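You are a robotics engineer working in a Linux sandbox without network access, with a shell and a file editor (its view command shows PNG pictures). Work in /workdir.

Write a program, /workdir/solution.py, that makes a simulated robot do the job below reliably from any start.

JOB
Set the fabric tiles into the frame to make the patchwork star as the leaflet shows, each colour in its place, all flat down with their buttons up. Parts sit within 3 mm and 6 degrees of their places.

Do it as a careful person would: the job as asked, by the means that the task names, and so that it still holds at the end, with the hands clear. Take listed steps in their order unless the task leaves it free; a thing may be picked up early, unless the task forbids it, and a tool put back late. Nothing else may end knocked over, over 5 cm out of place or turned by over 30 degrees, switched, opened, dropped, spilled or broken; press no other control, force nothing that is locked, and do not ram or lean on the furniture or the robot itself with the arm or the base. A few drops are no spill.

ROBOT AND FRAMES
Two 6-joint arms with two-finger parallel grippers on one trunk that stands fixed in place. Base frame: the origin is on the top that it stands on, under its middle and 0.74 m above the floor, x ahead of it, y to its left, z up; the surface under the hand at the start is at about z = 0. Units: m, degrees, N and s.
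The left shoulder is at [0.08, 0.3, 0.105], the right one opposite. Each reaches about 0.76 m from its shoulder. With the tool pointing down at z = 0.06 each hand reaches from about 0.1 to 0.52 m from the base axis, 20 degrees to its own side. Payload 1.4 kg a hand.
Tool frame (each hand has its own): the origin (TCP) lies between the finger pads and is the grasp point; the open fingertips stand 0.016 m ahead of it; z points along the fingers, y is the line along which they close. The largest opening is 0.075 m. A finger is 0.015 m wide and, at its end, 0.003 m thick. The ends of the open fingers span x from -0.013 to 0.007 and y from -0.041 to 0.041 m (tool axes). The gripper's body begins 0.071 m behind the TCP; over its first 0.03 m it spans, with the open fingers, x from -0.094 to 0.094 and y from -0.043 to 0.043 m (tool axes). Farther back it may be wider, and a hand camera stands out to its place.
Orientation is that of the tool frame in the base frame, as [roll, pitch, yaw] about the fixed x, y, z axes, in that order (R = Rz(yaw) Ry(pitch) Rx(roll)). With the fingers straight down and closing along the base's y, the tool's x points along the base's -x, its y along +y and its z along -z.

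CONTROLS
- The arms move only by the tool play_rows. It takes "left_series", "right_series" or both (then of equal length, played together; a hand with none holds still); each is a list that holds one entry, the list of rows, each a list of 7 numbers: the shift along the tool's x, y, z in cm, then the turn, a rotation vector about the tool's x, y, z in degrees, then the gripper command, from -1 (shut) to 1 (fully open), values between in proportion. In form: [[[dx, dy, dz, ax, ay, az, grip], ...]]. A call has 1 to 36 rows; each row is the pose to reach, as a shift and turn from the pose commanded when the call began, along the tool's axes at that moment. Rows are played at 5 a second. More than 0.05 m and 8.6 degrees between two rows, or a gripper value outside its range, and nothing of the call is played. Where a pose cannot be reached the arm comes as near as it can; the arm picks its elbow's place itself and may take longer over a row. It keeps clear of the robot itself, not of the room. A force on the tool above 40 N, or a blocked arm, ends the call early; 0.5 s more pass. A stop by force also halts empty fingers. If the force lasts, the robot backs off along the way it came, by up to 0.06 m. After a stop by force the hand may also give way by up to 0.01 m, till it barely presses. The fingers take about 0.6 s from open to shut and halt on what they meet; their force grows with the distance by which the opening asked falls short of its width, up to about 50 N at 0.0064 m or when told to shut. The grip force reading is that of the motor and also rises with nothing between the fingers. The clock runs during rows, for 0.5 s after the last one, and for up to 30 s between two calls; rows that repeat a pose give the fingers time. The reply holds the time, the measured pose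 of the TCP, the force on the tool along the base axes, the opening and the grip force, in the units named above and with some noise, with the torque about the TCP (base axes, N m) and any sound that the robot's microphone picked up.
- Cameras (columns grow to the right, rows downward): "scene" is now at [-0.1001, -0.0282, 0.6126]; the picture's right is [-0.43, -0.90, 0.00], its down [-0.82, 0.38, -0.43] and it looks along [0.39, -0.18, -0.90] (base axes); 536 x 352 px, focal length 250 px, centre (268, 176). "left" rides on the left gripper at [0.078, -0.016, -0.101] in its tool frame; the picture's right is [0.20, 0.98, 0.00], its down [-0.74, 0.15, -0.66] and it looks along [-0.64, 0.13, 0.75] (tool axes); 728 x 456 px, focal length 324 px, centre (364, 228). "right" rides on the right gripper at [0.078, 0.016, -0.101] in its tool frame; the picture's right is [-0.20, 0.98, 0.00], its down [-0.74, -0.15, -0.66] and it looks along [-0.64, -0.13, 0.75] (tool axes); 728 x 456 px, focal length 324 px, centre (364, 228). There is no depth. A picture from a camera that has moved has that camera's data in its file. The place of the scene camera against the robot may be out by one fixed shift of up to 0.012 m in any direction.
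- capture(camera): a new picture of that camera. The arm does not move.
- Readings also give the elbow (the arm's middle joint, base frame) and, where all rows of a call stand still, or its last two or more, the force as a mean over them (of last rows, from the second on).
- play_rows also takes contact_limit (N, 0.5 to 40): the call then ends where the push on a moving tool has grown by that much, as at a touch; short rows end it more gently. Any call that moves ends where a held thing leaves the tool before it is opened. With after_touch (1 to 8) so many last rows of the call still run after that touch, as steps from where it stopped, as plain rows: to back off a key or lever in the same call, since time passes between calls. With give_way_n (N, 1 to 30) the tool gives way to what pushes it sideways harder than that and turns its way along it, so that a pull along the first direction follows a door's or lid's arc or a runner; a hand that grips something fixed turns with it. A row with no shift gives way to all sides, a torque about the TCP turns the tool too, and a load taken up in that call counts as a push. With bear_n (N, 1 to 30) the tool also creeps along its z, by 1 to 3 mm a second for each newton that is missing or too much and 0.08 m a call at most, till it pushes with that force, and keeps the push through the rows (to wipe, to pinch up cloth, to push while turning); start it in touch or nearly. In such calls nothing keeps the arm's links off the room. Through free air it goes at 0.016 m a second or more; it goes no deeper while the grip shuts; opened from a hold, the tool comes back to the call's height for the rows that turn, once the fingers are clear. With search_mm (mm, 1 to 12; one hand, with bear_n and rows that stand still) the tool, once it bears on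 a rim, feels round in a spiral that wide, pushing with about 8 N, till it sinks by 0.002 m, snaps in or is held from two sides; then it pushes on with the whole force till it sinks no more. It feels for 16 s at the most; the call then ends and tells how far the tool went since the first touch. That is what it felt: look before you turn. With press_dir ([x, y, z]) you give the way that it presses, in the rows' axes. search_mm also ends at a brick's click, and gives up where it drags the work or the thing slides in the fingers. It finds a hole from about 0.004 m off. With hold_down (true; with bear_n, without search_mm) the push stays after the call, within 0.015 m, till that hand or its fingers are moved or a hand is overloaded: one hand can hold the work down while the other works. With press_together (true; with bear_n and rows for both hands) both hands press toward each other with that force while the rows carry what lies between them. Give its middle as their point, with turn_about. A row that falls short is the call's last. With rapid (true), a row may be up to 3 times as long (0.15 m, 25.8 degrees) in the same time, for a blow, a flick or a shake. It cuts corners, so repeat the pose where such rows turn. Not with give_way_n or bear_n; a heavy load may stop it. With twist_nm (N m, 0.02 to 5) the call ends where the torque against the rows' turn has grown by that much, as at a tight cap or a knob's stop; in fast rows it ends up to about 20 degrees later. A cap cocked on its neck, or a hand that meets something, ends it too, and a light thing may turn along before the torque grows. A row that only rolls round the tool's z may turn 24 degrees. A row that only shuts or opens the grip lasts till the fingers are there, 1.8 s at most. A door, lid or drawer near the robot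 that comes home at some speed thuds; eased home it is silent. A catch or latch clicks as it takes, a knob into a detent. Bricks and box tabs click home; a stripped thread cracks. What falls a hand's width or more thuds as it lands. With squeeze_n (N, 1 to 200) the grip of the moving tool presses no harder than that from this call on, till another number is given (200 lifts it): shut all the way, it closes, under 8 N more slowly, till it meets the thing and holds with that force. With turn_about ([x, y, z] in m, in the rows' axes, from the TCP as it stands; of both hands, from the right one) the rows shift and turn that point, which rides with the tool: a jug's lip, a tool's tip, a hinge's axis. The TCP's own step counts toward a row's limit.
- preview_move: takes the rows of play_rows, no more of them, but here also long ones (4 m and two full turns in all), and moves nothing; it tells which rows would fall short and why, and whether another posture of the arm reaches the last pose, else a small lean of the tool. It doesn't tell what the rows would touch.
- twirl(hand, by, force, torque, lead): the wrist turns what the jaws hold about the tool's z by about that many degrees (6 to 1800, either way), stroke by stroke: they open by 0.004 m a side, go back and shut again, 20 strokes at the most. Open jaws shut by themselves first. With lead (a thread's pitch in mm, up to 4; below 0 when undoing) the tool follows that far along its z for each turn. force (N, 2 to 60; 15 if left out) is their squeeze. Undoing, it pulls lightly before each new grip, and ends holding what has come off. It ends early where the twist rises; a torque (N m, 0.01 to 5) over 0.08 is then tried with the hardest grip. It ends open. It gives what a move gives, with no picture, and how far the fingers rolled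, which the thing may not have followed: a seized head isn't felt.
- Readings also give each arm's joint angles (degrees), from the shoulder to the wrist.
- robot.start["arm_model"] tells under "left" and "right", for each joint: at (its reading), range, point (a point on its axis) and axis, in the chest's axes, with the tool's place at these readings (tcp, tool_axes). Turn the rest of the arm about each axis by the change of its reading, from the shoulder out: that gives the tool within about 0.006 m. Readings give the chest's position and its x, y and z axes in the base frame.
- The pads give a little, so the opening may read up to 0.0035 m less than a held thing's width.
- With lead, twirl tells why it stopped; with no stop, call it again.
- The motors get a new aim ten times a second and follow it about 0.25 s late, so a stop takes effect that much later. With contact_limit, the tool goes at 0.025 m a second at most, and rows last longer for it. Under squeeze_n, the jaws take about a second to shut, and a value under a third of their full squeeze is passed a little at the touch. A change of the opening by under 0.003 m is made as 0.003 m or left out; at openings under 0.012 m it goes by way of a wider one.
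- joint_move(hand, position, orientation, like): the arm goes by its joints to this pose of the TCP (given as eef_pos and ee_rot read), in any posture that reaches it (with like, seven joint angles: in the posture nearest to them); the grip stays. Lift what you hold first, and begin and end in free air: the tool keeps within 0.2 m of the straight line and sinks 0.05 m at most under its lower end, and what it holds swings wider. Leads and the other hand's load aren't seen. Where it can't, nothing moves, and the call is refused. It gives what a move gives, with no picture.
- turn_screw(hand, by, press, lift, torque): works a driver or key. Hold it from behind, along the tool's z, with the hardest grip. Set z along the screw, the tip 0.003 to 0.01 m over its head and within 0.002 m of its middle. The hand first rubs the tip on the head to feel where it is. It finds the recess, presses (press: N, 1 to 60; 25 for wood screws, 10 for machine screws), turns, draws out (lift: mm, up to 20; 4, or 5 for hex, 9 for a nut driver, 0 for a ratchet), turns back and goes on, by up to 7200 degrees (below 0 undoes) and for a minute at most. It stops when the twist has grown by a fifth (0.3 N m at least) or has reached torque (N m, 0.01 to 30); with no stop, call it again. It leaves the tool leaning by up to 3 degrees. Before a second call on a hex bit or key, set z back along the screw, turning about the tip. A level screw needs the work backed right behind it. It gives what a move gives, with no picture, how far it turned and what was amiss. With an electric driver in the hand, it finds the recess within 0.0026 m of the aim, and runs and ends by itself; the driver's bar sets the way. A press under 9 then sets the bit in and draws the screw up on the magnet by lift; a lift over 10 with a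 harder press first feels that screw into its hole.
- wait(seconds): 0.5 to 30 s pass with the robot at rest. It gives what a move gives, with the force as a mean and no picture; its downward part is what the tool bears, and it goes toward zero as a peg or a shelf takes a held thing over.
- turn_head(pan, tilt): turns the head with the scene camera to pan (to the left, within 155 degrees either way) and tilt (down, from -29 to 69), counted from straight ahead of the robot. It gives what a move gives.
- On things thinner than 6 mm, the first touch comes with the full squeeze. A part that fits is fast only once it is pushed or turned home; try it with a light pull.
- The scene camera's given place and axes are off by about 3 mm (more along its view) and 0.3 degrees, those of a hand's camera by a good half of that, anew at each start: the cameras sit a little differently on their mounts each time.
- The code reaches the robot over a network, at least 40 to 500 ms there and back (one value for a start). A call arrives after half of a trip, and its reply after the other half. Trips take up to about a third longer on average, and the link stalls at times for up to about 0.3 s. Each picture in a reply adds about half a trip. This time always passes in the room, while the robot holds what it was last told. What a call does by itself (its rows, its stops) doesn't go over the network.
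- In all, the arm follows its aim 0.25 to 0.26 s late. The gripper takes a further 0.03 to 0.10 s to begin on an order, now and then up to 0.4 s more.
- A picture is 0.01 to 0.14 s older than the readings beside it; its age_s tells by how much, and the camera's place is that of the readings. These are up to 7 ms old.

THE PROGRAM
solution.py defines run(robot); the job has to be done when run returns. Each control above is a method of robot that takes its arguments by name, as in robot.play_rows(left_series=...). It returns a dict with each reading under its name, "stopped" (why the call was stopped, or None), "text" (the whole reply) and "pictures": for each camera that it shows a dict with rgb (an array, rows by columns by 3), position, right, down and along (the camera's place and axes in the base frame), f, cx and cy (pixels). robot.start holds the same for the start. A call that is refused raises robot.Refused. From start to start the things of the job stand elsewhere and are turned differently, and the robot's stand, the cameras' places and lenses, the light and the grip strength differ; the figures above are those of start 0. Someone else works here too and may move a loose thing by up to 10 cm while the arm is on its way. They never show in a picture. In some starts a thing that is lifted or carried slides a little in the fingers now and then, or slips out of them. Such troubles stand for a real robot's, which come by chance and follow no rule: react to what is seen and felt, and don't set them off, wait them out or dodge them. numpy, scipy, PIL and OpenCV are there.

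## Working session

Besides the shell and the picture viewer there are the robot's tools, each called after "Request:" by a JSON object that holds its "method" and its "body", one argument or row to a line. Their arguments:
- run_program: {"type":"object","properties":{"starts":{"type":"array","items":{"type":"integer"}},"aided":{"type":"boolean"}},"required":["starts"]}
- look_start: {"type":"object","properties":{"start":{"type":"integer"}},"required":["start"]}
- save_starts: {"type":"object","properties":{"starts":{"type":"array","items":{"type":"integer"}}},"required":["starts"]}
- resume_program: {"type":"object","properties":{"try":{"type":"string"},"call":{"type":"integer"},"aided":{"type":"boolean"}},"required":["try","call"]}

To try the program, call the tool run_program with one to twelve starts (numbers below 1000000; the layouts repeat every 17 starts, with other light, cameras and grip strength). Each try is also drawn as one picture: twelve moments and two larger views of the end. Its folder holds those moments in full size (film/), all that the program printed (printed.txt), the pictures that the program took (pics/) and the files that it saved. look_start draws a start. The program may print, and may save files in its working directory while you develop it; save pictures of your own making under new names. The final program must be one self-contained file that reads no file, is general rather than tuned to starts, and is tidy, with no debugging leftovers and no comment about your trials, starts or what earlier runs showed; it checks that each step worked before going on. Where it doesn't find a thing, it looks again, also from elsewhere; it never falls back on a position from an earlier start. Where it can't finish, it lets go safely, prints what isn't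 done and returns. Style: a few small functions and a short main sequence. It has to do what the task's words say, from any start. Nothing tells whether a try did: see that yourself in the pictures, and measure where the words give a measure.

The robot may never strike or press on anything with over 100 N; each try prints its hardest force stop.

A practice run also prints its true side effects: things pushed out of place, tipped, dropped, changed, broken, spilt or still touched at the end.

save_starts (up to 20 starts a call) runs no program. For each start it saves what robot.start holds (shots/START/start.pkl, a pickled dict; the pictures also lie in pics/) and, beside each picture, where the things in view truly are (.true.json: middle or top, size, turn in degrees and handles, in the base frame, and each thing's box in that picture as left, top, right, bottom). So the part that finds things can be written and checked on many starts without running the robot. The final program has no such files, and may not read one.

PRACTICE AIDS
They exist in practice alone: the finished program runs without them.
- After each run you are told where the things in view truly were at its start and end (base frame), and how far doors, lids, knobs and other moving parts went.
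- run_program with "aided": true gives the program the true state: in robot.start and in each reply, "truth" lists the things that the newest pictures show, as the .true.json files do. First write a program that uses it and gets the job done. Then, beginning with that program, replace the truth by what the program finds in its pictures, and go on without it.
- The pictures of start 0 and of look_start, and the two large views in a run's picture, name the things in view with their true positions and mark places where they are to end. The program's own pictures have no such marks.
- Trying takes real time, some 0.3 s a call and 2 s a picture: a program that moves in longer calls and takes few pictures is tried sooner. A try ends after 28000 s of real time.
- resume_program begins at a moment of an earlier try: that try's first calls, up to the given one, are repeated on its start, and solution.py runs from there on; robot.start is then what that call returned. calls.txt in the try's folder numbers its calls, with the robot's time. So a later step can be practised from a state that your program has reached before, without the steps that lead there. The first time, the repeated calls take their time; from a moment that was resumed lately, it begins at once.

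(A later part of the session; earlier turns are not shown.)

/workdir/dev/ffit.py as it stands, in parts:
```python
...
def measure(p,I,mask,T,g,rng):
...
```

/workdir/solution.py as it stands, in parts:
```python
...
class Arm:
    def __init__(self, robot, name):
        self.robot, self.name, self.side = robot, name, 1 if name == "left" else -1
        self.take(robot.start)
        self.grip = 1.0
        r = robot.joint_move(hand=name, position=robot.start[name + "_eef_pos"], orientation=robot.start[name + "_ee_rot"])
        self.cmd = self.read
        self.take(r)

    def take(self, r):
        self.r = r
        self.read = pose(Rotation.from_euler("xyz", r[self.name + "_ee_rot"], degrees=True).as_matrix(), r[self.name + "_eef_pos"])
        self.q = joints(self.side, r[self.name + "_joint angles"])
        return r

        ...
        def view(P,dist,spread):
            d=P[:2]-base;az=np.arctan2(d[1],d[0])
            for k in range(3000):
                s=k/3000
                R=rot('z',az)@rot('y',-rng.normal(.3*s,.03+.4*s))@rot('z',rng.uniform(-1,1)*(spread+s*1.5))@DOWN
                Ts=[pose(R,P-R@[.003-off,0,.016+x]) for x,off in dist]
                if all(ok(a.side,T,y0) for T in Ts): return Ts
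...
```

View /workdir/v/a.png

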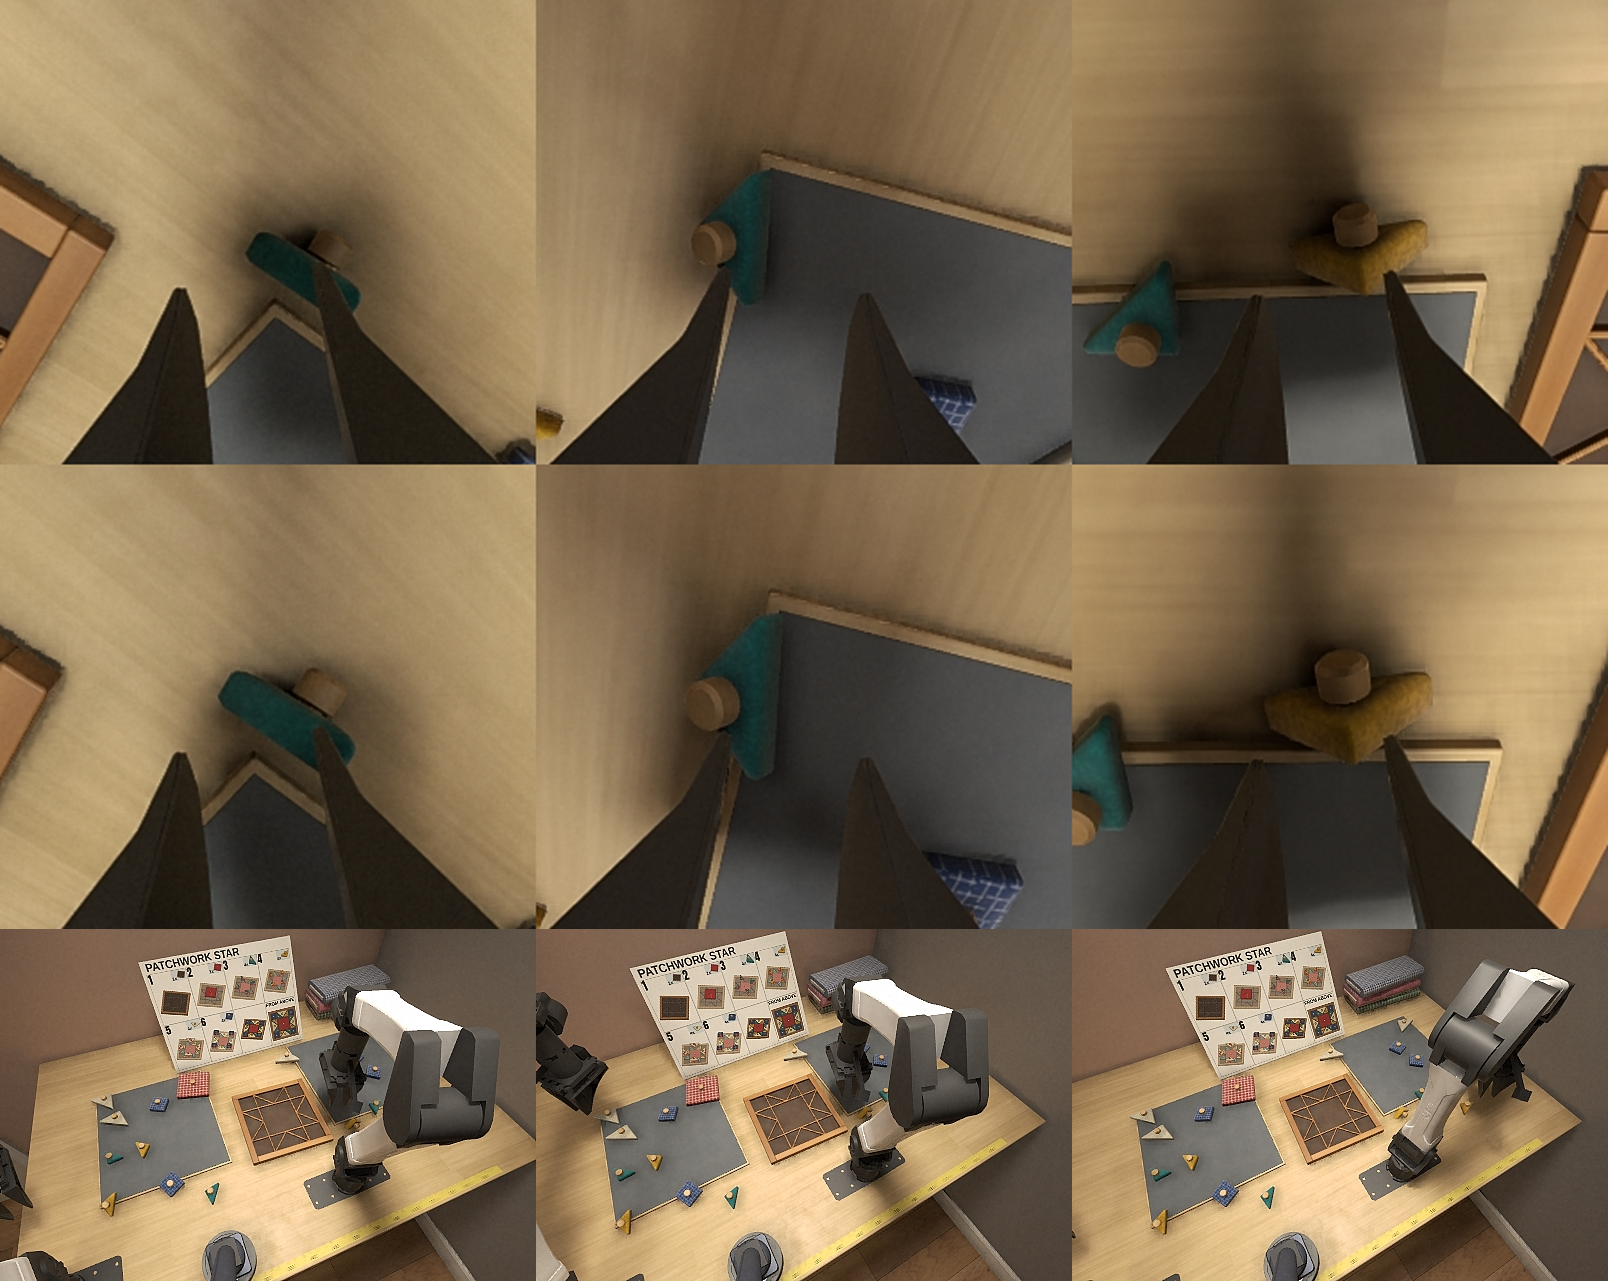

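```bash
cd /workdir
mkdir -p src && cat > src/a_geom.py <<'E'
"""Sets the fabric tiles into the frame to make the patchwork star of the leaflet."""
from functools import cached_property

import cv2
import numpy as np
from scipy.spatial.transform import Rotation

DEG = np.pi / 180
UP = np.array([0.0, 0.0, 1.0])


# ---------------------------------------------------------------- poses

def rot(axis, angle):
    c, s = np.cos(angle), np.sin(angle)
    i, j = {"x": (1, 2), "y": (2, 0), "z": (0, 1)}[axis]
    R = np.eye(3)
    R[i, i] = R[j, j] = c
    R[i, j], R[j, i] = -s, s
    return R


def pose(R=np.eye(3), p=(0, 0, 0)):
    T = np.eye(4)
    T[:3, :3], T[:3, 3] = R, p
    return T


def inv(T):
    return pose(T[:3, :3].T, -T[:3, :3].T @ T[:3, 3])


def apply(T, points):
    return np.asarray(points) @ T[:3, :3].T + T[:3, 3]


def shifted(T, by):
    return pose(T[:3, :3], T[:3, 3] + by)


def from_twist(v):
    return pose(cv2.Rodrigues(np.array(v[3:], float))[0], v[:3])


def twist(T):
    """The shift and the rotation vector of a pose."""
    return np.r_[T[:3, 3], Rotation.from_matrix(T[:3, :3]).as_rotvec()]


def unit(v):
    return v / (np.linalg.norm(v, axis=-1, keepdims=True) + 1e-12)


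def tilt(T):
    return np.arccos(np.clip(T[2, 2], -1, 1))


def jacobian(function, x, steps):
    """The pose function(x) and how it changes, in its own axes, along each of the steps."""
    T = function(x)
    changes = inv(T) @ np.array([function(x + 1e-6 * step) for step in steps])
    return T, changes[:, [0, 1, 2, 2, 0, 1], [3, 3, 3, 1, 2, 0]].T / 1e-6


# ---------------------------------------------------------------- the arms' geometry
# Joints: azimuth, shoulder, elbow, wrist pitch, wrist yaw, roll. side is 1 (left) or -1 (right).

FINGERS_DOWN = np.diag([-1.0, 1.0, -1.0])
WRIST_TO_TCP = np.array([0.044, 0.0, 0.1663])
JOINT_RANGE = np.array([[-140, -80, -80, -170, -80, -112], [140, 110, 81, -5, 80, 112]]) * DEG


def arm_foot(side):
    return np.array([0.06, 0.3 * side, 0.0])


def arm_chain(side, q):
    """The places of foot, shoulder, elbow, forearm's end and wrist."""
    s, c = np.sin(np.cumsum(q[1:4])), np.cos(np.cumsum(q[1:4]))
    out = np.cumsum([0, 0.02, 0.264 * s[0], 0.245 * c[1] + 0.06 * s[1], -0.074 * s[2]])
    up = np.cumsum([0, 0.105, 0.264 * c[0], 0.06 * c[1] - 0.245 * s[1], -0.074 * c[2]])
    return arm_foot(side) + np.array([out * np.cos(q[0]), out * np.sin(q[0]), up]).T


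def forward(side, q):
    R = rot("z", q[0]) @ rot("y", q[1] + q[2] + q[3]) @ rot("x", q[4]) @ rot("z", q[5]) @ FINGERS_DOWN
    return pose(R, arm_chain(side, q)[-1] + R @ WRIST_TO_TCP)


def inverse(side, T):
    """The joint angles for a tool pose, whether in range or not."""
    wrist = apply(T, -WRIST_TO_TCP) - arm_foot(side)
    azimuth = np.arctan2(wrist[1], wrist[0])
    M = rot("z", -azimuth) @ T[:3, :3] @ FINGERS_DOWN
    pitch = np.arctan2(M[0, 2], M[2, 2])
    out = np.hypot(wrist[0], wrist[1]) - 0.02 + 0.074 * np.sin(pitch)
    up = wrist[2] - 0.105 + 0.074 * np.cos(pitch)
    a, b = 0.264, np.hypot(0.245, 0.06)
    d = min(max(np.hypot(out, up), 0.02), a + b - 1e-6)
    shoulder = np.arctan2(out, up) - np.arccos((a * a + d * d - b * b) / (2 * a * d))
    elbow = np.pi - np.arccos((a * a + b * b - d * d) / (2 * a * b)) - np.arctan2(0.245, 0.06)
    return np.array([azimuth, shoulder, elbow, pitch - shoulder - elbow,
                     np.arcsin(np.clip(-M[1, 2], -1, 1)), np.arctan2(M[1, 0], M[1, 1])])


def in_range(q):
    return bool(np.all((q > JOINT_RANGE[0]) & (q < JOINT_RANGE[1])))


E
cat > src/b_view.py <<'E'
# ---------------------------------------------------------------- pictures

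class View:
    """A picture, the pose of its camera, and which of its pixels the robot doesn't hide."""

    def __init__(self, picture, camera, solids=(), margin=5):
        self.rgb = picture["rgb"].astype(np.float32)
        self.camera, self.focal = camera, picture["f"]
        self.centre = np.array([picture["cx"], picture["cy"]]) - 0.5
        self.clear = np.zeros(self.rgb.shape[:2], np.float32)
        self.clear[3:-3, 3:-3] = 1
        for solid in solids:
            self.hide(solid, margin)

    def hide(self, solid, margin):
        hull = cv2.convexHull(np.clip(self.project(solid), -9000, 9000).astype(np.int32))
        cv2.fillConvexPoly(self.clear, hull, 0)
        cv2.polylines(self.clear, [hull], True, 0, 2 * margin)

    def project(self, points):
        local = apply(inv(self.camera), points)
        return local[..., :2] / np.maximum(local[..., 2:], 0.005) * self.focal + self.centre

    def on_plane(self, pixels, height):
        xy = (np.asarray(pixels) - self.centre) / self.focal
        rays = np.concatenate([xy, np.ones_like(xy[..., :1])], -1) @ self.camera[:3, :3].T
        return self.camera[:3, 3] + rays * (height - self.camera[2, 3]) / np.minimum(rays[..., 2:], -0.01)

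    def scale(self, points):
        """Pixels per metre at the points."""
        return self.focal / np.maximum(apply(inv(self.camera), points)[..., 2], 0.005)

    @cached_property
    def brightness(self):
        return cv2.GaussianBlur(self.rgb @ np.float32([0.5, 0.4, 0.1]), (0, 0), 0.7)


def camera_pose(picture):
    axes = np.c_[picture["right"], picture["down"], picture["along"]]
    return pose(Rotation.from_matrix(axes).as_matrix(), picture["position"])


def sample(image, pixels):
    """The image's values at an array of pixels of shape (rows, columns, 2)."""
    return cv2.remap(image, pixels.astype(np.float32), None, cv2.INTER_LINEAR)


def peaks(response, offsets):
    """Where each row of the response is highest, between samples, and how high."""
    rows, j = np.arange(len(response)), response[:, 1:-1].argmax(1) + 1
    before, top, after = response[rows, j - 1], response[rows, j], response[rows, j + 1]
    part = np.clip(0.5 * (after - before) / np.maximum(2 * top - before - after, 1e-6), -1, 1)
    return offsets[j] + part * (offsets[1] - offsets[0]), top * (top >= np.maximum(before, after))


def fit_edges(view, measure, start, prior, spread, reaches):
    """Fits a pose to the edges that measure(pose, reach) finds, held to a prior pose.

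    Gives the pose, the information that the edges hold on it, and the share of them that fit."""
    T, stiffness = start, np.linalg.inv(spread)
    for reach in reaches:
        points, normals, found, weights = measure(T, reach)
        if len(points) < 8:
            return T, np.zeros((6, 6)), 0.0
        for _ in range(3):
            misses = [((view.project(apply(T @ from_twist(step), points)) - found) * normals).sum(1)
                      for step in np.vstack([np.zeros(6), 1e-6 * np.eye(6)])]
            miss, slopes = misses[0], (np.array(misses[1:]) - misses[0]) / 1e-6
            trusted = slopes * weights / (1 + (miss / (0.3 * reach)) ** 2)
            information = trusted @ slopes.T
            pull = trusted @ miss + stiffness @ twist(inv(prior) @ T)
            T = T @ from_twist(-np.linalg.solve(information + stiffness, pull))
    return T, information, float(np.mean((abs(miss) < 1.2) & (weights > 0)))


def search(score, spread, blurs, count=1500):
    """Narrows in on the vector with the best score(vectors, blur), by rounds of random trials."""
    random = np.random.default_rng(0)
    mean = np.zeros(len(spread))
    for blur in blurs:
        trials = random.multivariate_normal(mean, spread, count, check_valid="ignore")
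        best = trials[np.argsort(-score(trials, blur))[:25]]
        mean, spread = best.mean(0), 1.3 * np.cov(best.T)
    return best[0]


def moved_copies(T, twists, points):
    turns = Rotation.from_rotvec(twists[:, 3:]).as_matrix()
    return apply(T, points @ turns.transpose(0, 2, 1) + twists[:, None, :3])


# ---------------------------------------------------------------- the frame

CELL = 0.046
FRAME_HALF = 0.105
FRAME_FLOOR = 0.006
FRAME_TOP = 0.018
RIB, RIM_INSIDE, RIM_OUTSIDE = range(3)


def frame_lines():
    """Points along the ribs' crests and the rim's edges, the way across each, and its kind."""
    lines = [((CELL, -0.085, 0.016), (CELL, 0.085, 0.016), RIB, 40),
             ((CELL + 0.008, 0.008, 0.016), (CELL + 0.037, 0.037, 0.016), RIB, 10),
             ((CELL + 0.037, -0.037, 0.016), (CELL + 0.008, -0.008, 0.016), RIB, 10),
             ((0.09075, -0.085, FRAME_TOP), (0.09075, 0.085, FRAME_TOP), RIM_INSIDE, 30),
             ((FRAME_HALF, -0.1, FRAME_TOP), (FRAME_HALF, 0.1, FRAME_TOP), RIM_OUTSIDE, 30)]
    rows = [np.r_[R @ point, R @ unit(np.cross(np.subtract(b, a), UP)), kind]
            for R in (rot("z", k * np.pi / 2) for k in range(4))
            for a, b, kind, count in lines for point in np.linspace(a, b, count)]
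    rows = np.array(rows)
    return rows[:, :3], rows[:, 3:6], rows[:, 6]


FRAME_POINTS, FRAME_ACROSS, FRAME_KINDS = frame_lines()


def frame_edges(view, T, reach):
    points, across = apply(T, FRAME_POINTS), FRAME_ACROSS @ T[:3, :3].T
    pixels = view.project(points)
    along = unit(view.project(points + 1e-3 * np.cross(across, T[:3, 2])) - pixels)
    normals = np.c_[along[:, 1], -along[:, 0]]
    offsets = np.arange(-reach, reach + 0.1, 0.5)

    def slope(aside):
        at = pixels[:, None] + normals[:, None] * (offsets + aside[:, None])[..., None]
        return sample(view.brightness, at + normals[:, None] / 2) - sample(view.brightness, at - normals[:, None] / 2)

    half_rib = 0.0014 * view.scale(points) * (FRAME_KINDS == RIB)
    rise, fall = slope(-half_rib), -slope(half_rib)
    ridge = np.where(np.minimum(rise, fall) > 0, 2 * rise * fall / (abs(rise + fall) + 1e-6), 0)
    shift, strength = peaks(np.where((FRAME_KINDS == RIB)[:, None], ridge, rise), offsets)
    faces_away = ((view.camera[:3, 3] - points) * across).sum(1) < -0.003
    seen = (sample(view.clear, pixels[None])[0] > 0.99) & (faces_away | (FRAME_KINDS != RIM_OUTSIDE))
    found = pixels + normals * shift[:, None]
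    return FRAME_POINTS[seen], normals[seen], found[seen], 1.0 * (strength[seen] > 2.5)


def fit_frame(view, prior, spread):
    """The frame's pose in a view; where the prior is vague, its ribs are searched for first."""
    start = prior
    if np.trace(spread[:3, :3]) > 0.003 ** 2:
        ridges = cv2.morphologyEx(np.log(view.brightness + 10), cv2.MORPH_TOPHAT, np.ones((13, 13)))
        ridges = np.clip(ridges, 0, 0.6) * view.clear

        def score(twists, blur):
            image = cv2.GaussianBlur(ridges, (0, 0), blur) - cv2.GaussianBlur(ridges, (0, 0), 3 * blur)
            ribs = moved_copies(prior, twists, FRAME_POINTS[FRAME_KINDS == RIB][::2])
            return sample(image, view.project(ribs)).sum(1)

        start = prior @ from_twist(search(score, spread, (6, 5, 4, 4, 3, 3, 2, 2)))
    return fit_edges(view, lambda T, reach: frame_edges(view, T, reach), start, prior, spread, (8, 5, 3, 2))


# ---------------------------------------------------------------- calibration

class Calibration:
    """A Kalman filter on each arm's errors (joint zeros, sag, camera mount) and the frame's place."""

    ARM_SPREAD = np.r_[[2.5 * DEG] * 6, 0.3 * DEG, 0.4 * DEG, 0.007, 0.007, [0.0013] * 3, [0.15 * DEG] * 3]
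    SAG = np.array([0.25 * DEG, 0.5 * DEG, -0.02, -0.015])
    BACKLASH = np.array([0.18, 0.06, 0.0, 0.06, 0.09, 0.05]) * DEG
    PLAY = np.diag([0.0005] * 3 + [0.15 * DEG] * 3) ** 2
    PART = {1: slice(3, 19), -1: slice(19, 35)}

    def __init__(self):
        self.state = np.zeros(35)
        self.spread = np.diag(np.r_[np.ones(3), self.ARM_SPREAD, self.ARM_SPREAD] ** 2)

    def guess_frame(self, x, y, yaw):
        self.state[:3] = x, y, yaw
        self.spread[:3], self.spread[:, :3] = 0, 0
        self.spread[:3, :3] = np.diag([0.01, 0.01, 2 * DEG]) ** 2

    def frame(self, state=None):
        x, y, yaw = (self.state if state is None else state)[:3]
        return pose(rot("z", yaw), (x, y, 0))

    def joint_errors(self, side, q, state=None):
        own = (self.state if state is None else state)[self.PART[side]]
        pitch = np.cumsum(q[1:4])
        loads = [np.sin(pitch[0]), np.cos(pitch[1]), np.sin(pitch[2]), np.sin(q[4])]
        return own[:6] + np.r_[0, (self.SAG + own[6:10]) * loads, 0]

    def tool(self, arm, state=None):
        slack = self.BACKLASH * np.clip((arm.aim - arm.q) / (0.2 * DEG), -1, 1)
        return forward(arm.side, arm.q + self.joint_errors(arm.side, arm.q, state) - slack)

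    def camera(self, arm, state=None):
        own = (self.state if state is None else state)[self.PART[arm.side]]
        return self.tool(arm, state) @ arm.mount @ from_twist(own[10:])

    def frame_from(self, arm, state):
        return jacobian(lambda x: inv(self.camera(arm, x)) @ self.frame(x), state, np.eye(len(state)))

    def update(self, arm, view):
        """Learns from the frame in a hand's view. Gives the frame's pose in the camera's axes, or None."""
        drift = np.r_[0.0002, 0.0002, 0.1 * DEG, 0.02 * self.ARM_SPREAD, 0.02 * self.ARM_SPREAD]
        P = self.spread + np.diag(drift ** 2)
        expected, J = self.frame_from(arm, self.state)
        T, information, share = fit_frame(view, view.camera @ expected, J @ P @ J.T + self.PLAY)
        if share < 0.5:
            return None
        seen, state = inv(view.camera) @ T, self.state
        noise = np.linalg.inv(information + np.eye(6)) + self.PLAY
        for _ in range(3):
            expected, J = self.frame_from(arm, state)
            gain = P @ J.T @ np.linalg.inv(J @ P @ J.T + noise)
            state = self.state + gain @ (twist(inv(expected) @ seen) + J @ (state - self.state))
        P = P - gain @ J @ P
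        self.state, self.spread = state, (P + P.T) / 2
        return seen


def read_joints(name, side, reply):
    """The joint angles that best agree with both the joints' and the tool's readings."""
    a = reply[name + "_joint angles"]
    q = np.array([-side * a[0], a[1], a[3] - 90, a[4] - 90, side * (a[5] - 90), side * a[6]]) * DEG
    turn = Rotation.from_euler("xyz", reply[name + "_ee_rot"], degrees=True).as_matrix()
    T, J = jacobian(lambda x: forward(side, x), q, np.eye(6))
    weights = np.array([4.0, 4.0, 4.0, 0.7, 0.7, 0.7]) ** 2
    miss = twist(inv(T) @ pose(turn, reply[name + "_eef_pos"]))
    return q + np.linalg.solve(J.T * weights @ J + np.eye(6), J.T * weights @ miss)


FINGER = np.array([[0.005, 0, 0.016], [-0.003, 0, 0.016], [0.005, 0.003, 0.016], [-0.003, 0.003, 0.016],
                   [0.003, 0.009, -0.004], [-0.016, 0, 0.0], [-0.06, 0, -0.05], [-0.06, 0.02, -0.06],
                   [0.0, 0, -0.055], [0.0, 0.023, -0.055], [-0.03, 0.026, -0.071], [-0.03, 0, -0.071]])
PALM = np.array([[x, y, z] for x in (-0.07, -0.022) for y in (-0.055, 0.055) for z in (-0.1, -0.064)])


def gripper_solids(tool, gap):
    finger = FINGER + [0, gap / 2, 0]
    return [apply(tool, part) for part in (finger, finger * [1, -1, 1], PALM)]


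E
cat > dev/base.py <<'E'
import glob,pickle,time,sys
for _f in sorted(glob.glob('/workdir/src/*.py')): exec(compile(open(_f).read(),_f,'exec'))
np.set_printoptions(precision=2,suppress=True,linewidth=170)
class A0: pass
def fake(l,mount=None):
    a=A0();a.name=l['arm'];a.side=1 if a.name=='left' else -1
    r=l['r'] if 'r' in l else l['rs'][2]
    a.q=read_joints(a.name,a.side,r);a.aim=inverse(a.side,l['cmd']);a.gap=r[a.name+'_finger_gap']
    a.mount=mount if mount is not None else inv(forward(a.side,a.q))@camera_pose(l['pic'])
    return a
def mm(T): v=twist(T);return np.r_[v[:3]*1000,v[3:]/DEG]
def dots(im,uv,col,k=1,r=1):
    for u in np.reshape(uv,(-1,2)):
        if abs(u).max()<3000: cv2.circle(im,tuple(np.int32(((u+.5)*k-.5)*16)),int(16*r),col,-1,cv2.LINE_AA,4)
def sheet(ims,n,fn='v/a.png'):
    ims=list(ims)
    while len(ims)%n: ims.append(np.zeros_like(ims[0]))
    cv2.imwrite(fn,np.vstack([np.hstack(ims[i:i+n]) for i in range(0,len(ims),n)]))
E
cat > /tmp/f.py <<'E'
exec(open('dev/base.py').read())
D=[];ims=[]
for s in (3,7,8,14,21,29):
    log,things=pickle.load(open(f'runs/008_start{s}/log.pkl','rb'))
    cal=Calibration();fr=log[0]['frame'];cal.guess_frame(fr['centre'][0]+.008,fr['centre'][1]-.008,fr['yaw']*DEG+.02)
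    mounts={h:fake([l for l in log if l['arm']==h][0]).mount for h in ('left','right')}
    for l in log:
        if l['kind']!='frame': continue
        a=fake(l,mounts[l['arm']]);v=View(l['pic'],cal.camera(a),gripper_solids(cal.tool(a),a.gap))
        e=inv(v.camera)@cal.frame();t=time.time();seen=cal.update(a,v)
        if s in (8,7) or seen is None: print(s,l['arm'],None if seen is None else mm(inv(e)@seen),round(time.time()-t,2))
    print(s,'frame err',(cal.state[:2]-fr['centre'][:2])*1000,round(cal.state[2]/DEG-fr['yaw'],2),cal.state[3:9]/DEG,cal.state[19:25]/DEG)
    for l in log:
        l['s']=s;l['things']=list(things.values());l['F']=cal.frame()
        if l['arm']:
            a=fake(l,mounts[l['arm']]);l['cam']=cal.camera(a);l['tool']=cal.tool(a);l['gap']=a.gap
        else: l['cam']=camera_pose(l['pic'])
        D.append(l)
pickle.dump(D,open('dev/D.pkl','wb'))
for l in [l for l in D if l['kind']=='tile' and l['s']==21][1::8]:
    v=View(l['pic'],l['cam'],gripper_solids(l['tool'],l['gap']),1);im=l['pic']['rgb'][:,:,::-1].copy()
    im[cv2.morphologyEx(v.clear,cv2.MORPH_GRADIENT,np.ones((2,2)))>0]=(0,255,0)
    for t in l['things']:
        if 'tile' in t['name']:
            T=pose(rot('z',t['yaw']*DEG),t['centre']);h=t['size'][0]/2
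            for sx,sy,c in ((1,1,(255,255,255)),(1,-1,(0,0,255)),(-1,1,(0,255,0)),(-1,-1,(255,0,0))): dots(im,v.project(apply(T,[[sx*h,sy*h,0]])),c,1,2)
    ims.append(im)
sheet(ims[:4],2)
E
python3 /tmp/f.py
```

```text
3 frame err [-8.36 -2.66] 0.02 [-0.77 -0.21 -0.26  1.46  0.09 -0.58] [ 0.05 -0.19 -0.08  1.95 -1.49  1.79]
7 left [-6.03  7.62 -3.9   0.36  0.13  0.89] 0.15
7 left [-8.54  4.64  0.46 -0.04  0.16 -0.1 ] 0.14
7 left [ 0.54 -1.86  0.04 -0.15  0.07 -0.01] 0.02
7 left [-0.23  0.69 -0.22 -0.02  0.16  0.05] 0.02
7 left [ 0.78  0.78 -0.15 -0.05  0.03  0.23] 0.02
7 right [ 2.66 17.03  3.83  2.62 -3.43 -2.21] 0.15
7 right [-0.58  1.8   1.16  0.11 -0.21  0.07] 0.02
7 right [ 1.17 -0.83 -0.24  0.14 -0.04 -0.21] 0.02
7 right [ 1.06 -0.76 -0.63  0.01  0.07 -0.17] 0.02
7 right [-0.96 -0.12 -0.07 -0.05  0.22  0.04] 0.02
7 frame err [-11.18  -9.49] -1.75 [-2.28 -0.73  0.18  0.13 -0.07 -1.63] [-1.63 -0.83  1.73  3.33  0.61  1.76]
8 left [ 4.71 -1.87 -7.2  -1.51 -2.76  0.86] 0.15
8 left [-3.09  4.    0.92  0.57 -0.34  0.29] 0.02
8 left [-0.96 -3.59  1.68 -0.02 -0.42  0.27] 0.02
8 left [-0.38 -0.03  3.04  0.37 -0.58 -0.  ] 0.02
8 left [-0.6  -1.2   1.02  0.19 -0.09 -0.11] 0.02
8 right [11.31  1.21  0.5   2.84 -0.03 -2.44] 0.16
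8 right [ 0.36 -0.59  0.5  -0.11 -0.14  0.15] 0.02
8 right [-3.89 -1.58  1.11 -0.02  0.13  0.06] 0.02
8 right [-0.14  0.09  0.53  0.09  0.07  0.11] 0.02
8 right [-0.72  0.06 -0.74 -0.06 -0.04 -0.11] 0.02
8 frame err [-15.82   2.89] 0.07 [-2.38 -1.69  0.33  3.55  2.06  0.29] [ 0.51 -0.28  0.74  2.36  0.41  0.39]
14 frame err [5.2  8.75] 2.0 [ 0.65  0.74 -1.58  2.39  3.4  -1.19] [ 1.38 -0.29 -0.91 -1.26  0.63 -1.28]
21 frame err [-0.85  0.04] -0.5 [-1.04  0.21 -0.95  0.51  2.95  1.85] [ 0.15  0.01 -0.4   0.08  0.11  1.49]
29 frame err [10.15  1.95] 0.67 [ 2.31  0.5  -1.    1.71  0.17  1.32] [-0.46  0.17 -1.58 -1.05  1.18 -1.24]
```

View /workdir/v/a.png

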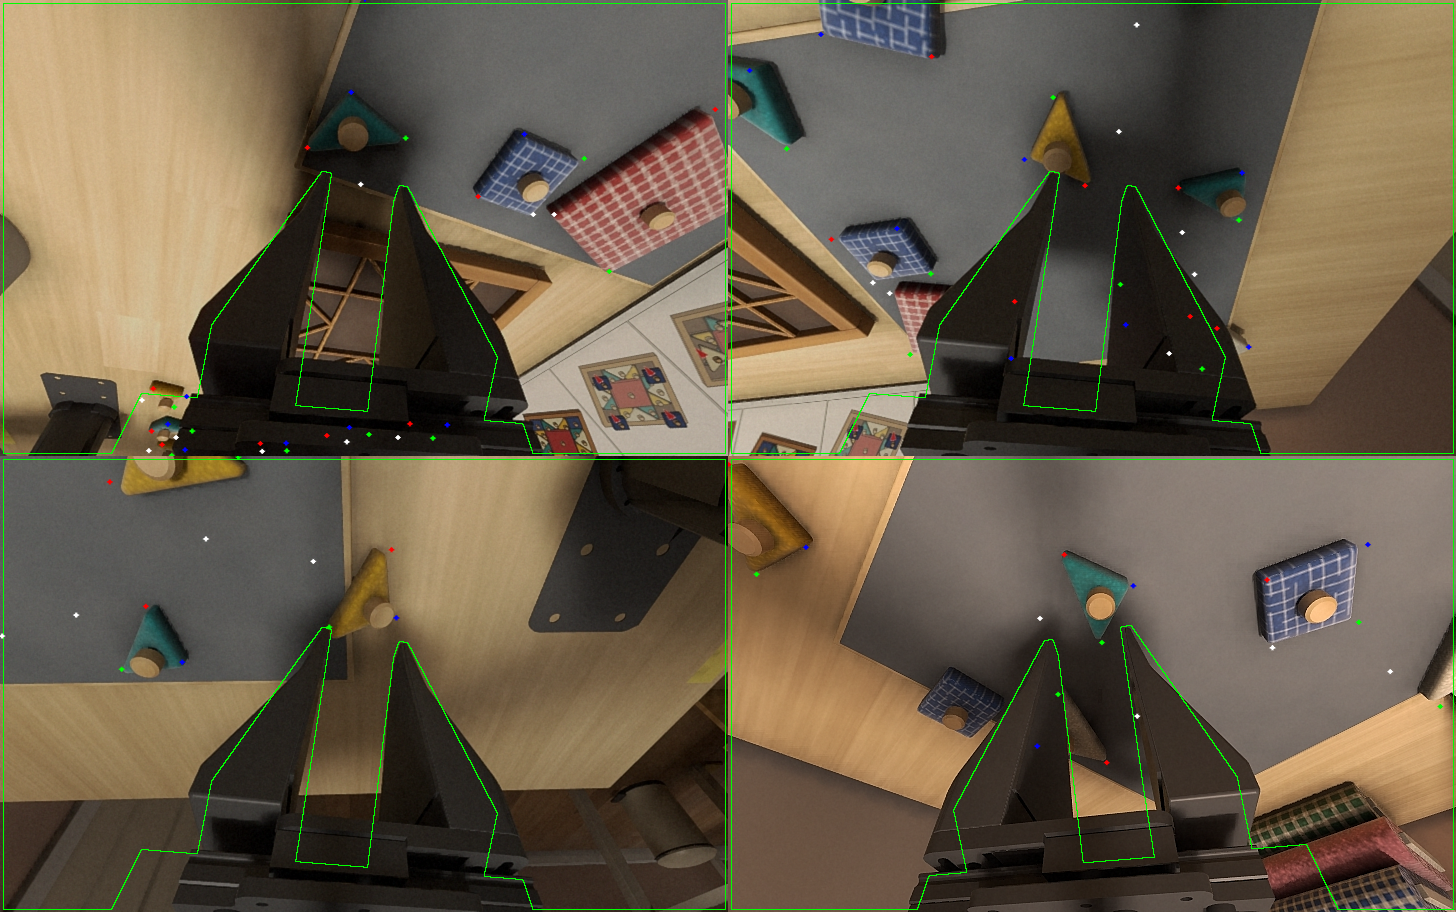

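```bash
cd /workdir && python3 - <<'E'
s=open('src/b_view.py').read()
s=s.replace("[-0.06, 0, -0.05], [-0.06, 0.02, -0.06]","[-0.07, 0, -0.05], [-0.065, 0.03, -0.066]").replace("for x in (-0.07, -0.022) for y in (-0.055, 0.055)","for x in (-0.09, -0.022) for y in (-0.046, 0.046)")
open('src/b_view.py','w').write(s)
E
cat > /tmp/g.py <<'E'
exec(open('dev/base.py').read())
D=pickle.load(open('dev/D.pkl','rb'))
ims=[]
for s in (3,7,8,14,21,29):
  for h in ('left','right'):
    H=np.zeros((260,330));C=np.zeros((260,330,3))
    for l in D:
        if l['s']==s and l['arm']==h and l['kind']=='tile':
            v=View(l['pic'],l['cam'],gripper_solids(l['tool'],l['gap']),5)
            u=v.project(np.array(l['target']['centre'])).astype(int)
            sl=np.s_[max(0,u[1]-50):u[1]+50,max(0,u[0]-50):u[0]+50]
            c=cv2.GaussianBlur(v.rgb,(0,0),1)[sl][v.clear[sl]>0];L=np.log(c+6)
            a=np.clip(((L[:,0]-L[:,2])*110+130).astype(int),0,329);b=np.clip(((L[:,1]-.5*L[:,0]-.5*L[:,2])*-220+150).astype(int),0,259)
            np.add.at(H,(b,a),1);np.add.at(C,(b,a),c[:,::-1]/c.max(1)[:,None].clip(1))
    im=(C/np.maximum(H,1)[...,None]*np.clip(np.log1p(H)/4.5,0,1)[...,None]**1.3*255).astype(np.uint8)
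    for a in np.arange(-1,1.6,.5):
        for b in (-.25,0,.25,.5): cv2.circle(im,(int(a*110+130),int(150-b*220)),2 if a==0 and b==0 else 1,(255,0,255),-1)
    cv2.putText(im,f'{s} {h}',(3,250),0,.5,(255,255,255));ims.append(im)
sheet(ims,4)
E
python3 /tmp/g.py
```

```text
(no output)
```

View /workdir/v/a.png

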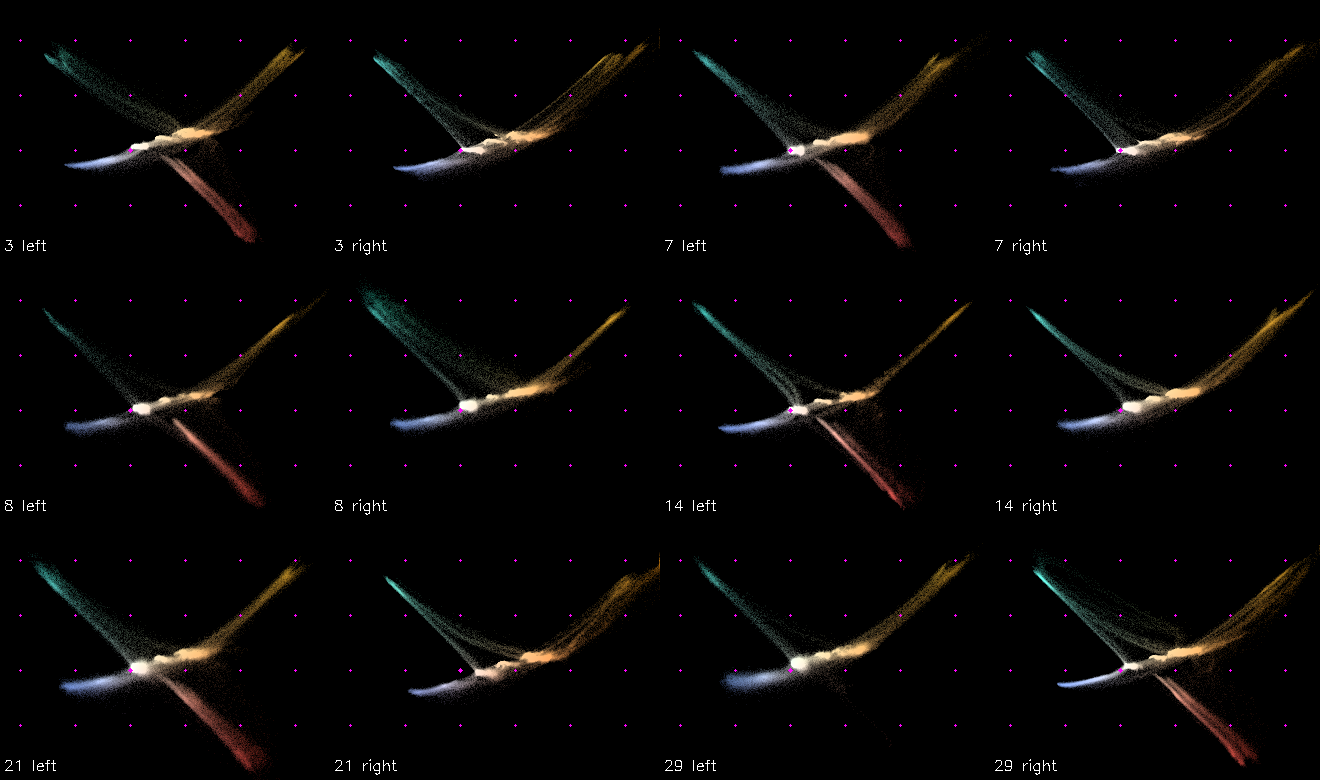

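```bash
cd /workdir && cat > /tmp/h.py <<'E'
exec(open('dev/base.py').read())
D=pickle.load(open('dev/D.pkl','rb'))
def ring(r,z): return np.concatenate([apply(pose(rot('z',k*np.pi/2)),[[r,y,z] for y in (-.07,-.0,.07)]) for k in range(4)])
for s in (3,7,8,14,21,29):
  for h in ('left','right',None):
    o={k:[] for k in 'frt'}
    for l in D:
        if l['s']==s and l['arm']==h and l['kind']!='tile':
            v=View(l['pic'],l['cam'],gripper_solids(l['tool'],l['gap']) if h else (),5)
            for k,P in (('f',ring(.072,.006)),('r',ring(.098,.018)),('t',ring(.13,0))):
                u=v.project(apply(l['F'],P))[None];c=sample(v.rgb,u)[0][sample(v.clear,u)[0]>.9];L=np.log(c+3)
                o[k]+=list(np.c_[L[:,0]-L[:,2],L[:,1]-.5*L[:,0]-.5*L[:,2],c[:,1]/100])
    print(s,h,*[np.median(o[k],0) for k in 'frt'])
E
python3 /tmp/h.py
cat > src/c_tile.py <<'E'
# ---------------------------------------------------------------- colours
# A hue is (log red/blue, log green over the mean of red and blue): shadows hardly change it.
# Each surface has the two ends of its range of hues, and how far it strays from that range.

HUES = {"red": (0.55, -0.12, 1.25, -0.45, 0.09), "teal": (-0.45, 0.30, -1.0, 0.55, 0.14),
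        "yellow": (1.3, 0.34, 2.0, 0.62, 0.10), "cream": (0.29, 0.042, 0.36, 0.052, 0.04),
        "blue": (-0.2, -0.04, -0.7, -0.09, 0.07), "wood": (0.56, 0.07, 0.8, 0.075, 0.05),
        "board": (0.05, 0.002, 0.12, 0.008, 0.04), "rim": (0.85, 0.04, 1.1, 0.05, 0.06),
        "floor": (0.33, -0.03, 0.5, -0.03, 0.05)}


def hue_of(rgb):
    red, green, blue = np.moveaxis(np.log(rgb + 3), -1, 0)
    return np.stack([red - blue, 2 * green - red - blue], -1)


def hue_miss(hue, name):
    """The way from a surface's range of hues to each hue."""
    a, b = np.reshape(np.float32(HUES[name][:4]), (2, 2)) * np.float32([1, 2])
    return hue - a - np.clip((hue - a) @ (b - a) / ((b - a) @ (b - a)), 0, 1)[..., None] * (b - a)


def colour_cast(view):
    """How far the hues of the table and the boards lie from their usual ones in this picture."""
    pixels = np.mgrid[0:view.rgb.shape[1]:5, 0:view.rgb.shape[0]:5].T
    spots, rgb = view.on_plane(pixels, 0), view.rgb[::5, ::5]
    useful = (view.clear[::5, ::5] > 0) & (abs(spots[..., 0] - 0.26) < 0.26) & (rgb.min(-1) > 35) & (rgb.max(-1) < 245)
    misses = (hue_of(rgb[useful])[:, None] - [[0.08, 0.01], [0.59, 0.14], [0.41, -0.06]]).reshape(-1, 2)
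    cast = np.zeros(2)
    for width in (0.1, 0.1, 0.07, 0.07, 0.05, 0.05):
        weights = np.exp(-0.5 * ((misses - cast) ** 2).sum(1) / width ** 2)
        cast = weights @ misses / (weights.sum() + 10)
    return cast.astype(np.float32)


def colour_maps(view, blur=0.8):
    """For each surface, how likely each pixel shows it."""
    rgb = cv2.GaussianBlur(view.rgb, (0, 0), blur)
    hue, grain = hue_of(rgb) - colour_cast(view), 1.5 / (rgb.min(-1) + 3)
    odds = {}
    for name, (*_, stray) in HUES.items():
        variance = stray ** 2 + grain ** 2
        odds[name] = (1 + (hue_miss(hue, name) ** 2).sum(-1) / (6 * variance)) ** -4
    total = sum(odds.values()) + 1e-4
    return {name: value / total for name, value in odds.items()}


# ---------------------------------------------------------------- tiles
# A tile's origin lies on its underside, under the button.

THICKNESS = 0.012
HEIGHT = 0.024
BUTTON_RADIUS = 0.007
ROUNDING = 0.0025
INSET = 0.002


def circle(count):
    angles = np.arange(count) * 2 * np.pi / count
    return np.c_[np.cos(angles), np.sin(angles), np.zeros(count)]


BUTTON = np.vstack([circle(32) * r + z * UP for r, z in
                    ((BUTTON_RADIUS, THICKNESS), (BUTTON_RADIUS, HEIGHT - 0.001), (BUTTON_RADIUS - 0.001, HEIGHT))])


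class Shape:
    """The padded prism that fills a cell of the frame, given by the cell's corners."""

    def __init__(self, cell, turns):
        self.cell = np.c_[np.array(cell) * CELL, np.zeros(len(cell))]
        self.turns = [pose(rot("z", k * 2 * np.pi / turns)) for k in range(turns)]
        self.outward = np.cross(unit(np.roll(self.cell, -1, 0) - self.cell), UP)
        self.core = np.vstack([self.corners(INSET + ROUNDING, z) for z in (ROUNDING, THICKNESS - ROUNDING)])
        ball = np.vstack([circle(16) * np.cos(a) + np.sin(a) * UP for a in np.arange(-90, 91, 30) * DEG])
        self.body = (self.core[:, None] + ROUNDING * ball).reshape(-1, 3)
        self.radius = np.linalg.norm(self.body[:, :2], axis=1).max()
        self.patches = self.surface()

    def corners(self, inset, height):
        before = np.roll(self.outward, 1, 0)
        mitres = (self.outward + before) / (1 + (self.outward * before).sum(1, keepdims=True))
        return self.cell - inset * mitres + height * UP

    def surface(self):
        """Small patches that cover the body: their middles, and their normals times their areas."""
        rim, step = self.corners(INSET + 0.0007, 0), self.radius / 7
        grid = np.mgrid[-7:8, -7:8, 0:1].reshape(3, -1).T * step
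        grid = grid[(((grid[:, None] - rim) * self.outward).sum(2) < 0).all(1)]
        area = cv2.contourArea(rim[:, :2].astype(np.float32)) / len(grid)
        rows = [np.r_[point + z * UP, way * area * UP] for point in grid for z, way in ((0, -1), (THICKNESS, 1))]
        for a, b, normal in zip(rim, np.roll(rim, -1, 0), self.outward):
            rows += [np.r_[a + (b - a) * (k + 0.5) / 10 + z * UP, normal * np.linalg.norm(b - a) * THICKNESS / 20]
                     for k in range(10) for z in (0.25 * THICKNESS, 0.75 * THICKNESS)]
        return np.array(rows)

    def lowest(self, turns):
        """How high the lowest point lies over the origin, for rotation matrices."""
        return np.minimum((turns[..., 2, :] @ self.core.T).min(-1) - ROUNDING, (turns[..., 2, :] @ BUTTON.T).min(-1))


LARGE_SQUARE = Shape([(-1, -1), (1, -1), (1, 1), (-1, 1)], 4)
SMALL_SQUARE = Shape([(-0.5, -0.5), (0.5, -0.5), (0.5, 0.5), (-0.5, 0.5)], 4)
SMALL_TRIANGLE = Shape(np.array([(-1, -1), (2, -1), (-1, 2)]) / 3, 1)
LARGE_TRIANGLE = Shape(np.array([(-1, -1), (2, -1), (-1, 2)]) * 2 ** 0.5 / 3, 1)
SHAPES = {"red": LARGE_SQUARE, "teal": SMALL_TRIANGLE, "yellow": SMALL_TRIANGLE,
          "cream": LARGE_TRIANGLE, "blue": SMALL_SQUARE}
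BUTTON_PATCHES = np.array(
    [np.r_[0.65 * BUTTON_RADIUS * n + HEIGHT * UP, UP * np.pi * BUTTON_RADIUS ** 2 / 10] for n in circle(10)]
    + [np.r_[BUTTON_RADIUS * n + z * UP, n * np.pi * BUTTON_RADIUS * 0.0008]
       for n in circle(10) for z in (0.014, 0.018, 0.022)])


def coverage(view, image, patches, turns, places):
    """For many poses, the sum of the image over the pixels that a convex solid covers."""
    points = patches[:, :3] @ turns.transpose(0, 2, 1) + places[:, None]
    towards = np.einsum("nij,ni->nj", turns, view.camera[:3, 3] - places)
    facing = towards @ patches[:, 3:].T - (patches[:, :3] * patches[:, 3:]).sum(1)
    areas = np.maximum(facing, 0) * (view.scale(places) ** 3 / view.focal)[:, None]
    return (areas * sample(image, view.project(points))).sum(1)


def outline(view, T, solid, spacing=3):
    """Points along the outline of a convex solid as the view shows it, with its normals there."""
    pixels = view.project(apply(T, solid))
    ring = cv2.convexHull(pixels.astype(np.float32), returnPoints=False)[:, 0]
    ring = np.r_[ring, ring[0]]
    steps = np.diff(pixels[ring], axis=0)
    run = np.r_[0, np.cumsum(np.linalg.norm(steps, axis=1))]
    at = np.linspace(0, run[-1], int(np.clip(run[-1] / spacing, 12, 300)), endpoint=False)
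    along = unit(steps[np.searchsorted(run, at, side="right") - 1])
    return np.array([np.interp(at, run, axis) for axis in solid[ring].T]).T, np.c_[along[:, 1], -along[:, 0]]


def depth_inside(view, T, solid, pixels):
    """How many pixels inside a convex solid's outline each pixel lies."""
    hull = cv2.convexHull(view.project(apply(T, solid)).astype(np.float32))
    return np.array([cv2.pointPolygonTest(hull, (float(u), float(v)), True) for u, v in pixels])


def colour_step(strips):
    """For strips of colours that run outward, how far each sample is like the inside, whatever its shade."""
    inside, outside = strips[:, 1:5].mean(1), strips[:, -5:-1].mean(1)
    step, shade = inside - outside, unit(inside + outside)
    step = step - 0.85 * shade * (step * shade).sum(1, keepdims=True)
    return (strips * unit(step)[:, None]).sum(2)


def tile_edges(view, maps, colour, T, reach):
    shape = SHAPES[colour]
    (body, body_normals), (button, button_normals) = outline(view, T, shape.body), outline(view, T, BUTTON)
    points, normals = np.vstack([body, button]), np.vstack([body_normals, button_normals])
    pixels, on_button = view.project(apply(T, points)), np.arange(len(points)) >= len(body)
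    if apply(inv(T), view.camera[:3, 3])[2] > THICKNESS:
        seen = np.where(on_button, points[:, 2] > THICKNESS + 0.002, depth_inside(view, T, BUTTON, pixels) < -3)
    else:
        seen = ~on_button | (depth_inside(view, T, shape.body, pixels) < -3)
    seen &= sample(view.clear, pixels[None])[0] > 0.99
    offsets = np.arange(-reach - 1.5, reach + 1.6, 0.5)
    at = pixels[:, None] + normals[:, None] * offsets[:, None]
    aside = normals[:, None, ::-1] * [1, -1]

    def strips(image):
        return np.mean([sample(image, at + k * aside) for k in (-1.5, 0, 1.5)], 0)

    inside = np.where(on_button[:, None], strips(maps["wood"]), strips(maps[colour]))
    shift, strength = peaks(inside[:, :-6] - inside[:, 6:], offsets[3:-3])
    good = strength > 0.25
    if reach <= FINE:
        good = inside[:, :4].mean(1) > 0.3
        inside = colour_step(strips(view.rgb))
        shift, strength = peaks(inside[:, :-4] - inside[:, 4:], offsets[2:-2])
        good &= strength > 4
    return points[seen], normals[seen], (pixels + normals * shift[:, None])[seen], 1.0 * good[seen]


FINE = 3
E
cat > /tmp/i.py <<'E'
exec(open('dev/base.py').read())
D=pickle.load(open('dev/D.pkl','rb'))
def truepose(t):
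    h=t['size'][0]/2;n=t['name'];off=0
    if 'triangle' in n: off=-h+((.046 if 'small' in n else .06505)/3-.002)
    return pose(rot('z',t['yaw']*DEG),t['centre'])@pose(p=(off,off,-.012))
ims=[];S=[]
for l in D:
    if l['kind']!='tile': continue
    t=l['target'];v=View(l['pic'],l['cam'],gripper_solids(l['tool'],l['gap']),5);t0=time.time();maps=colour_maps(v);t1=time.time()
    T0=truepose(t);u=v.project(T0[:3,3]).astype(int);sl=np.s_[max(0,u[1]-45):u[1]+45,u[0]-45:u[0]+45]
    col={'large sq':'red','small sq':'blue','large tr':'cream'}.get(t['name'][:8]) or max(('teal','yellow'),key=lambda c:maps[c][sl].sum())
    l['col']=col;l['T0']=T0;S.append(l)
    if t['tilt']>0: continue
    sh=SHAPES[col];body=(2*maps[col]-1)*v.clear;but=(2*maps['wood']-1-body)*v.clear
    def score(x,b):
        R=Rotation.from_euler('z',x[:,2:]).as_matrix()@T0[:3,:3];P=T0[:3,3]+x*[1,1,0]
        return coverage(v,body,sh.patches,R,P)+.5*coverage(v,but,BUTTON_PATCHES,R,P)
    x=search(score,np.diag([.008,.008,.05])**2,[1]*4,300)
    T1=pose(rot('z',x[2])@T0[:3,:3],T0[:3,3]+x*[1,1,0])
    T,info,share=fit_edges(v,lambda T,r:tile_edges(v,maps,col,T,r),T1,T1,np.diag([.01,.01,.005,.03,.03,.2])**2,(6,4,4,3,2))
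    l['T']=T;l['share']=share
    if l['s']==21:
        k=3;im=cv2.resize(np.clip(l['pic']['rgb'][:,:,::-1]*1.5,0,255).astype(np.uint8),None,fx=k,fy=k,interpolation=cv2.INTER_CUBIC)
        P,N,F,W=tile_edges(v,maps,col,T,3);dots(im,v.project(apply(T,P)),(0,255,0),k);dots(im,F[W>0],(0,0,255),k)
        u=(v.project(apply(T,[0,0,.008]))*k).astype(int);im=cv2.getRectSubPix(im,(380,300),(float(u[0]),float(u[1])));cv2.putText(im,'%.2f'%share,(3,20),0,.6,(255,255,255));ims.append(im)
print(t1-t0)
pickle.dump(S,open('dev/S.pkl','wb'))
sheet(ims[1::2][:12],4)
E
time python3 /tmp/i.py
```

```text
3 left [ 0.43 -0.    0.81] [0.79 0.08 1.45] [0.44 0.08 2.01]
3 right [ 0.44 -0.02  0.85] [0.76 0.08 1.47] [0.42 0.06 1.9 ]
3 None [ 0.42 -0.02  0.94] [0.62 0.05 1.59] [0.36 0.06 2.13]
7 left [ 0.4  -0.03  0.8 ] [0.76 0.06 1.44] [0.45 0.06 1.85]
7 right [ 0.38 -0.03  0.98] [0.66 0.04 1.69] [0.36 0.07 2.09]
7 None [0.52 0.   1.36] [0.63 0.08 1.9 ] [0.36 0.07 2.16]
8 left [ 0.45 -0.01  0.7 ] [0.83 0.05 0.86] [0.53 0.07 1.57]
8 right [0.41 0.   0.66] [0.77 0.07 1.19] [0.45 0.09 1.79]
8 None [0.46 0.01 0.75] [0.84 0.08 0.86] [0.46 0.08 1.85]
14 left [ 0.42 -0.02  0.64] [0.81 0.07 1.13] [0.46 0.07 1.35]
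14 right [ 0.44 -0.    0.71] [0.81 0.07 1.27] [0.47 0.08 1.74]
14 None [0.44 0.   0.69] [0.57 0.07 0.89] [0.47 0.08 1.67]
21 left [ 0.43 -0.01  0.59] [0.78 0.08 1.27] [0.42 0.06 1.77]
21 right [ 0.56 -0.03  0.72] [0.91 0.05 1.31] [0.57 0.05 1.87]
21 None [ 0.48 -0.02  0.86] [0.71 0.06 1.54] [0.48 0.05 1.97]
29 left [0.42 0.01 0.86] [0.82 0.11 1.37] [0.48 0.1  1.93]
29 right [ 0.47 -0.    0.67] [0.84 0.08 1.3 ] [0.51 0.09 1.78]
29 None [ 0.45 -0.01  0.83] [0.57 0.06 1.04] [0.47 0.07 1.92]
0.11875510215759277
real	0m28.310s
user	0m28.128s
sys	0m0.419s
```

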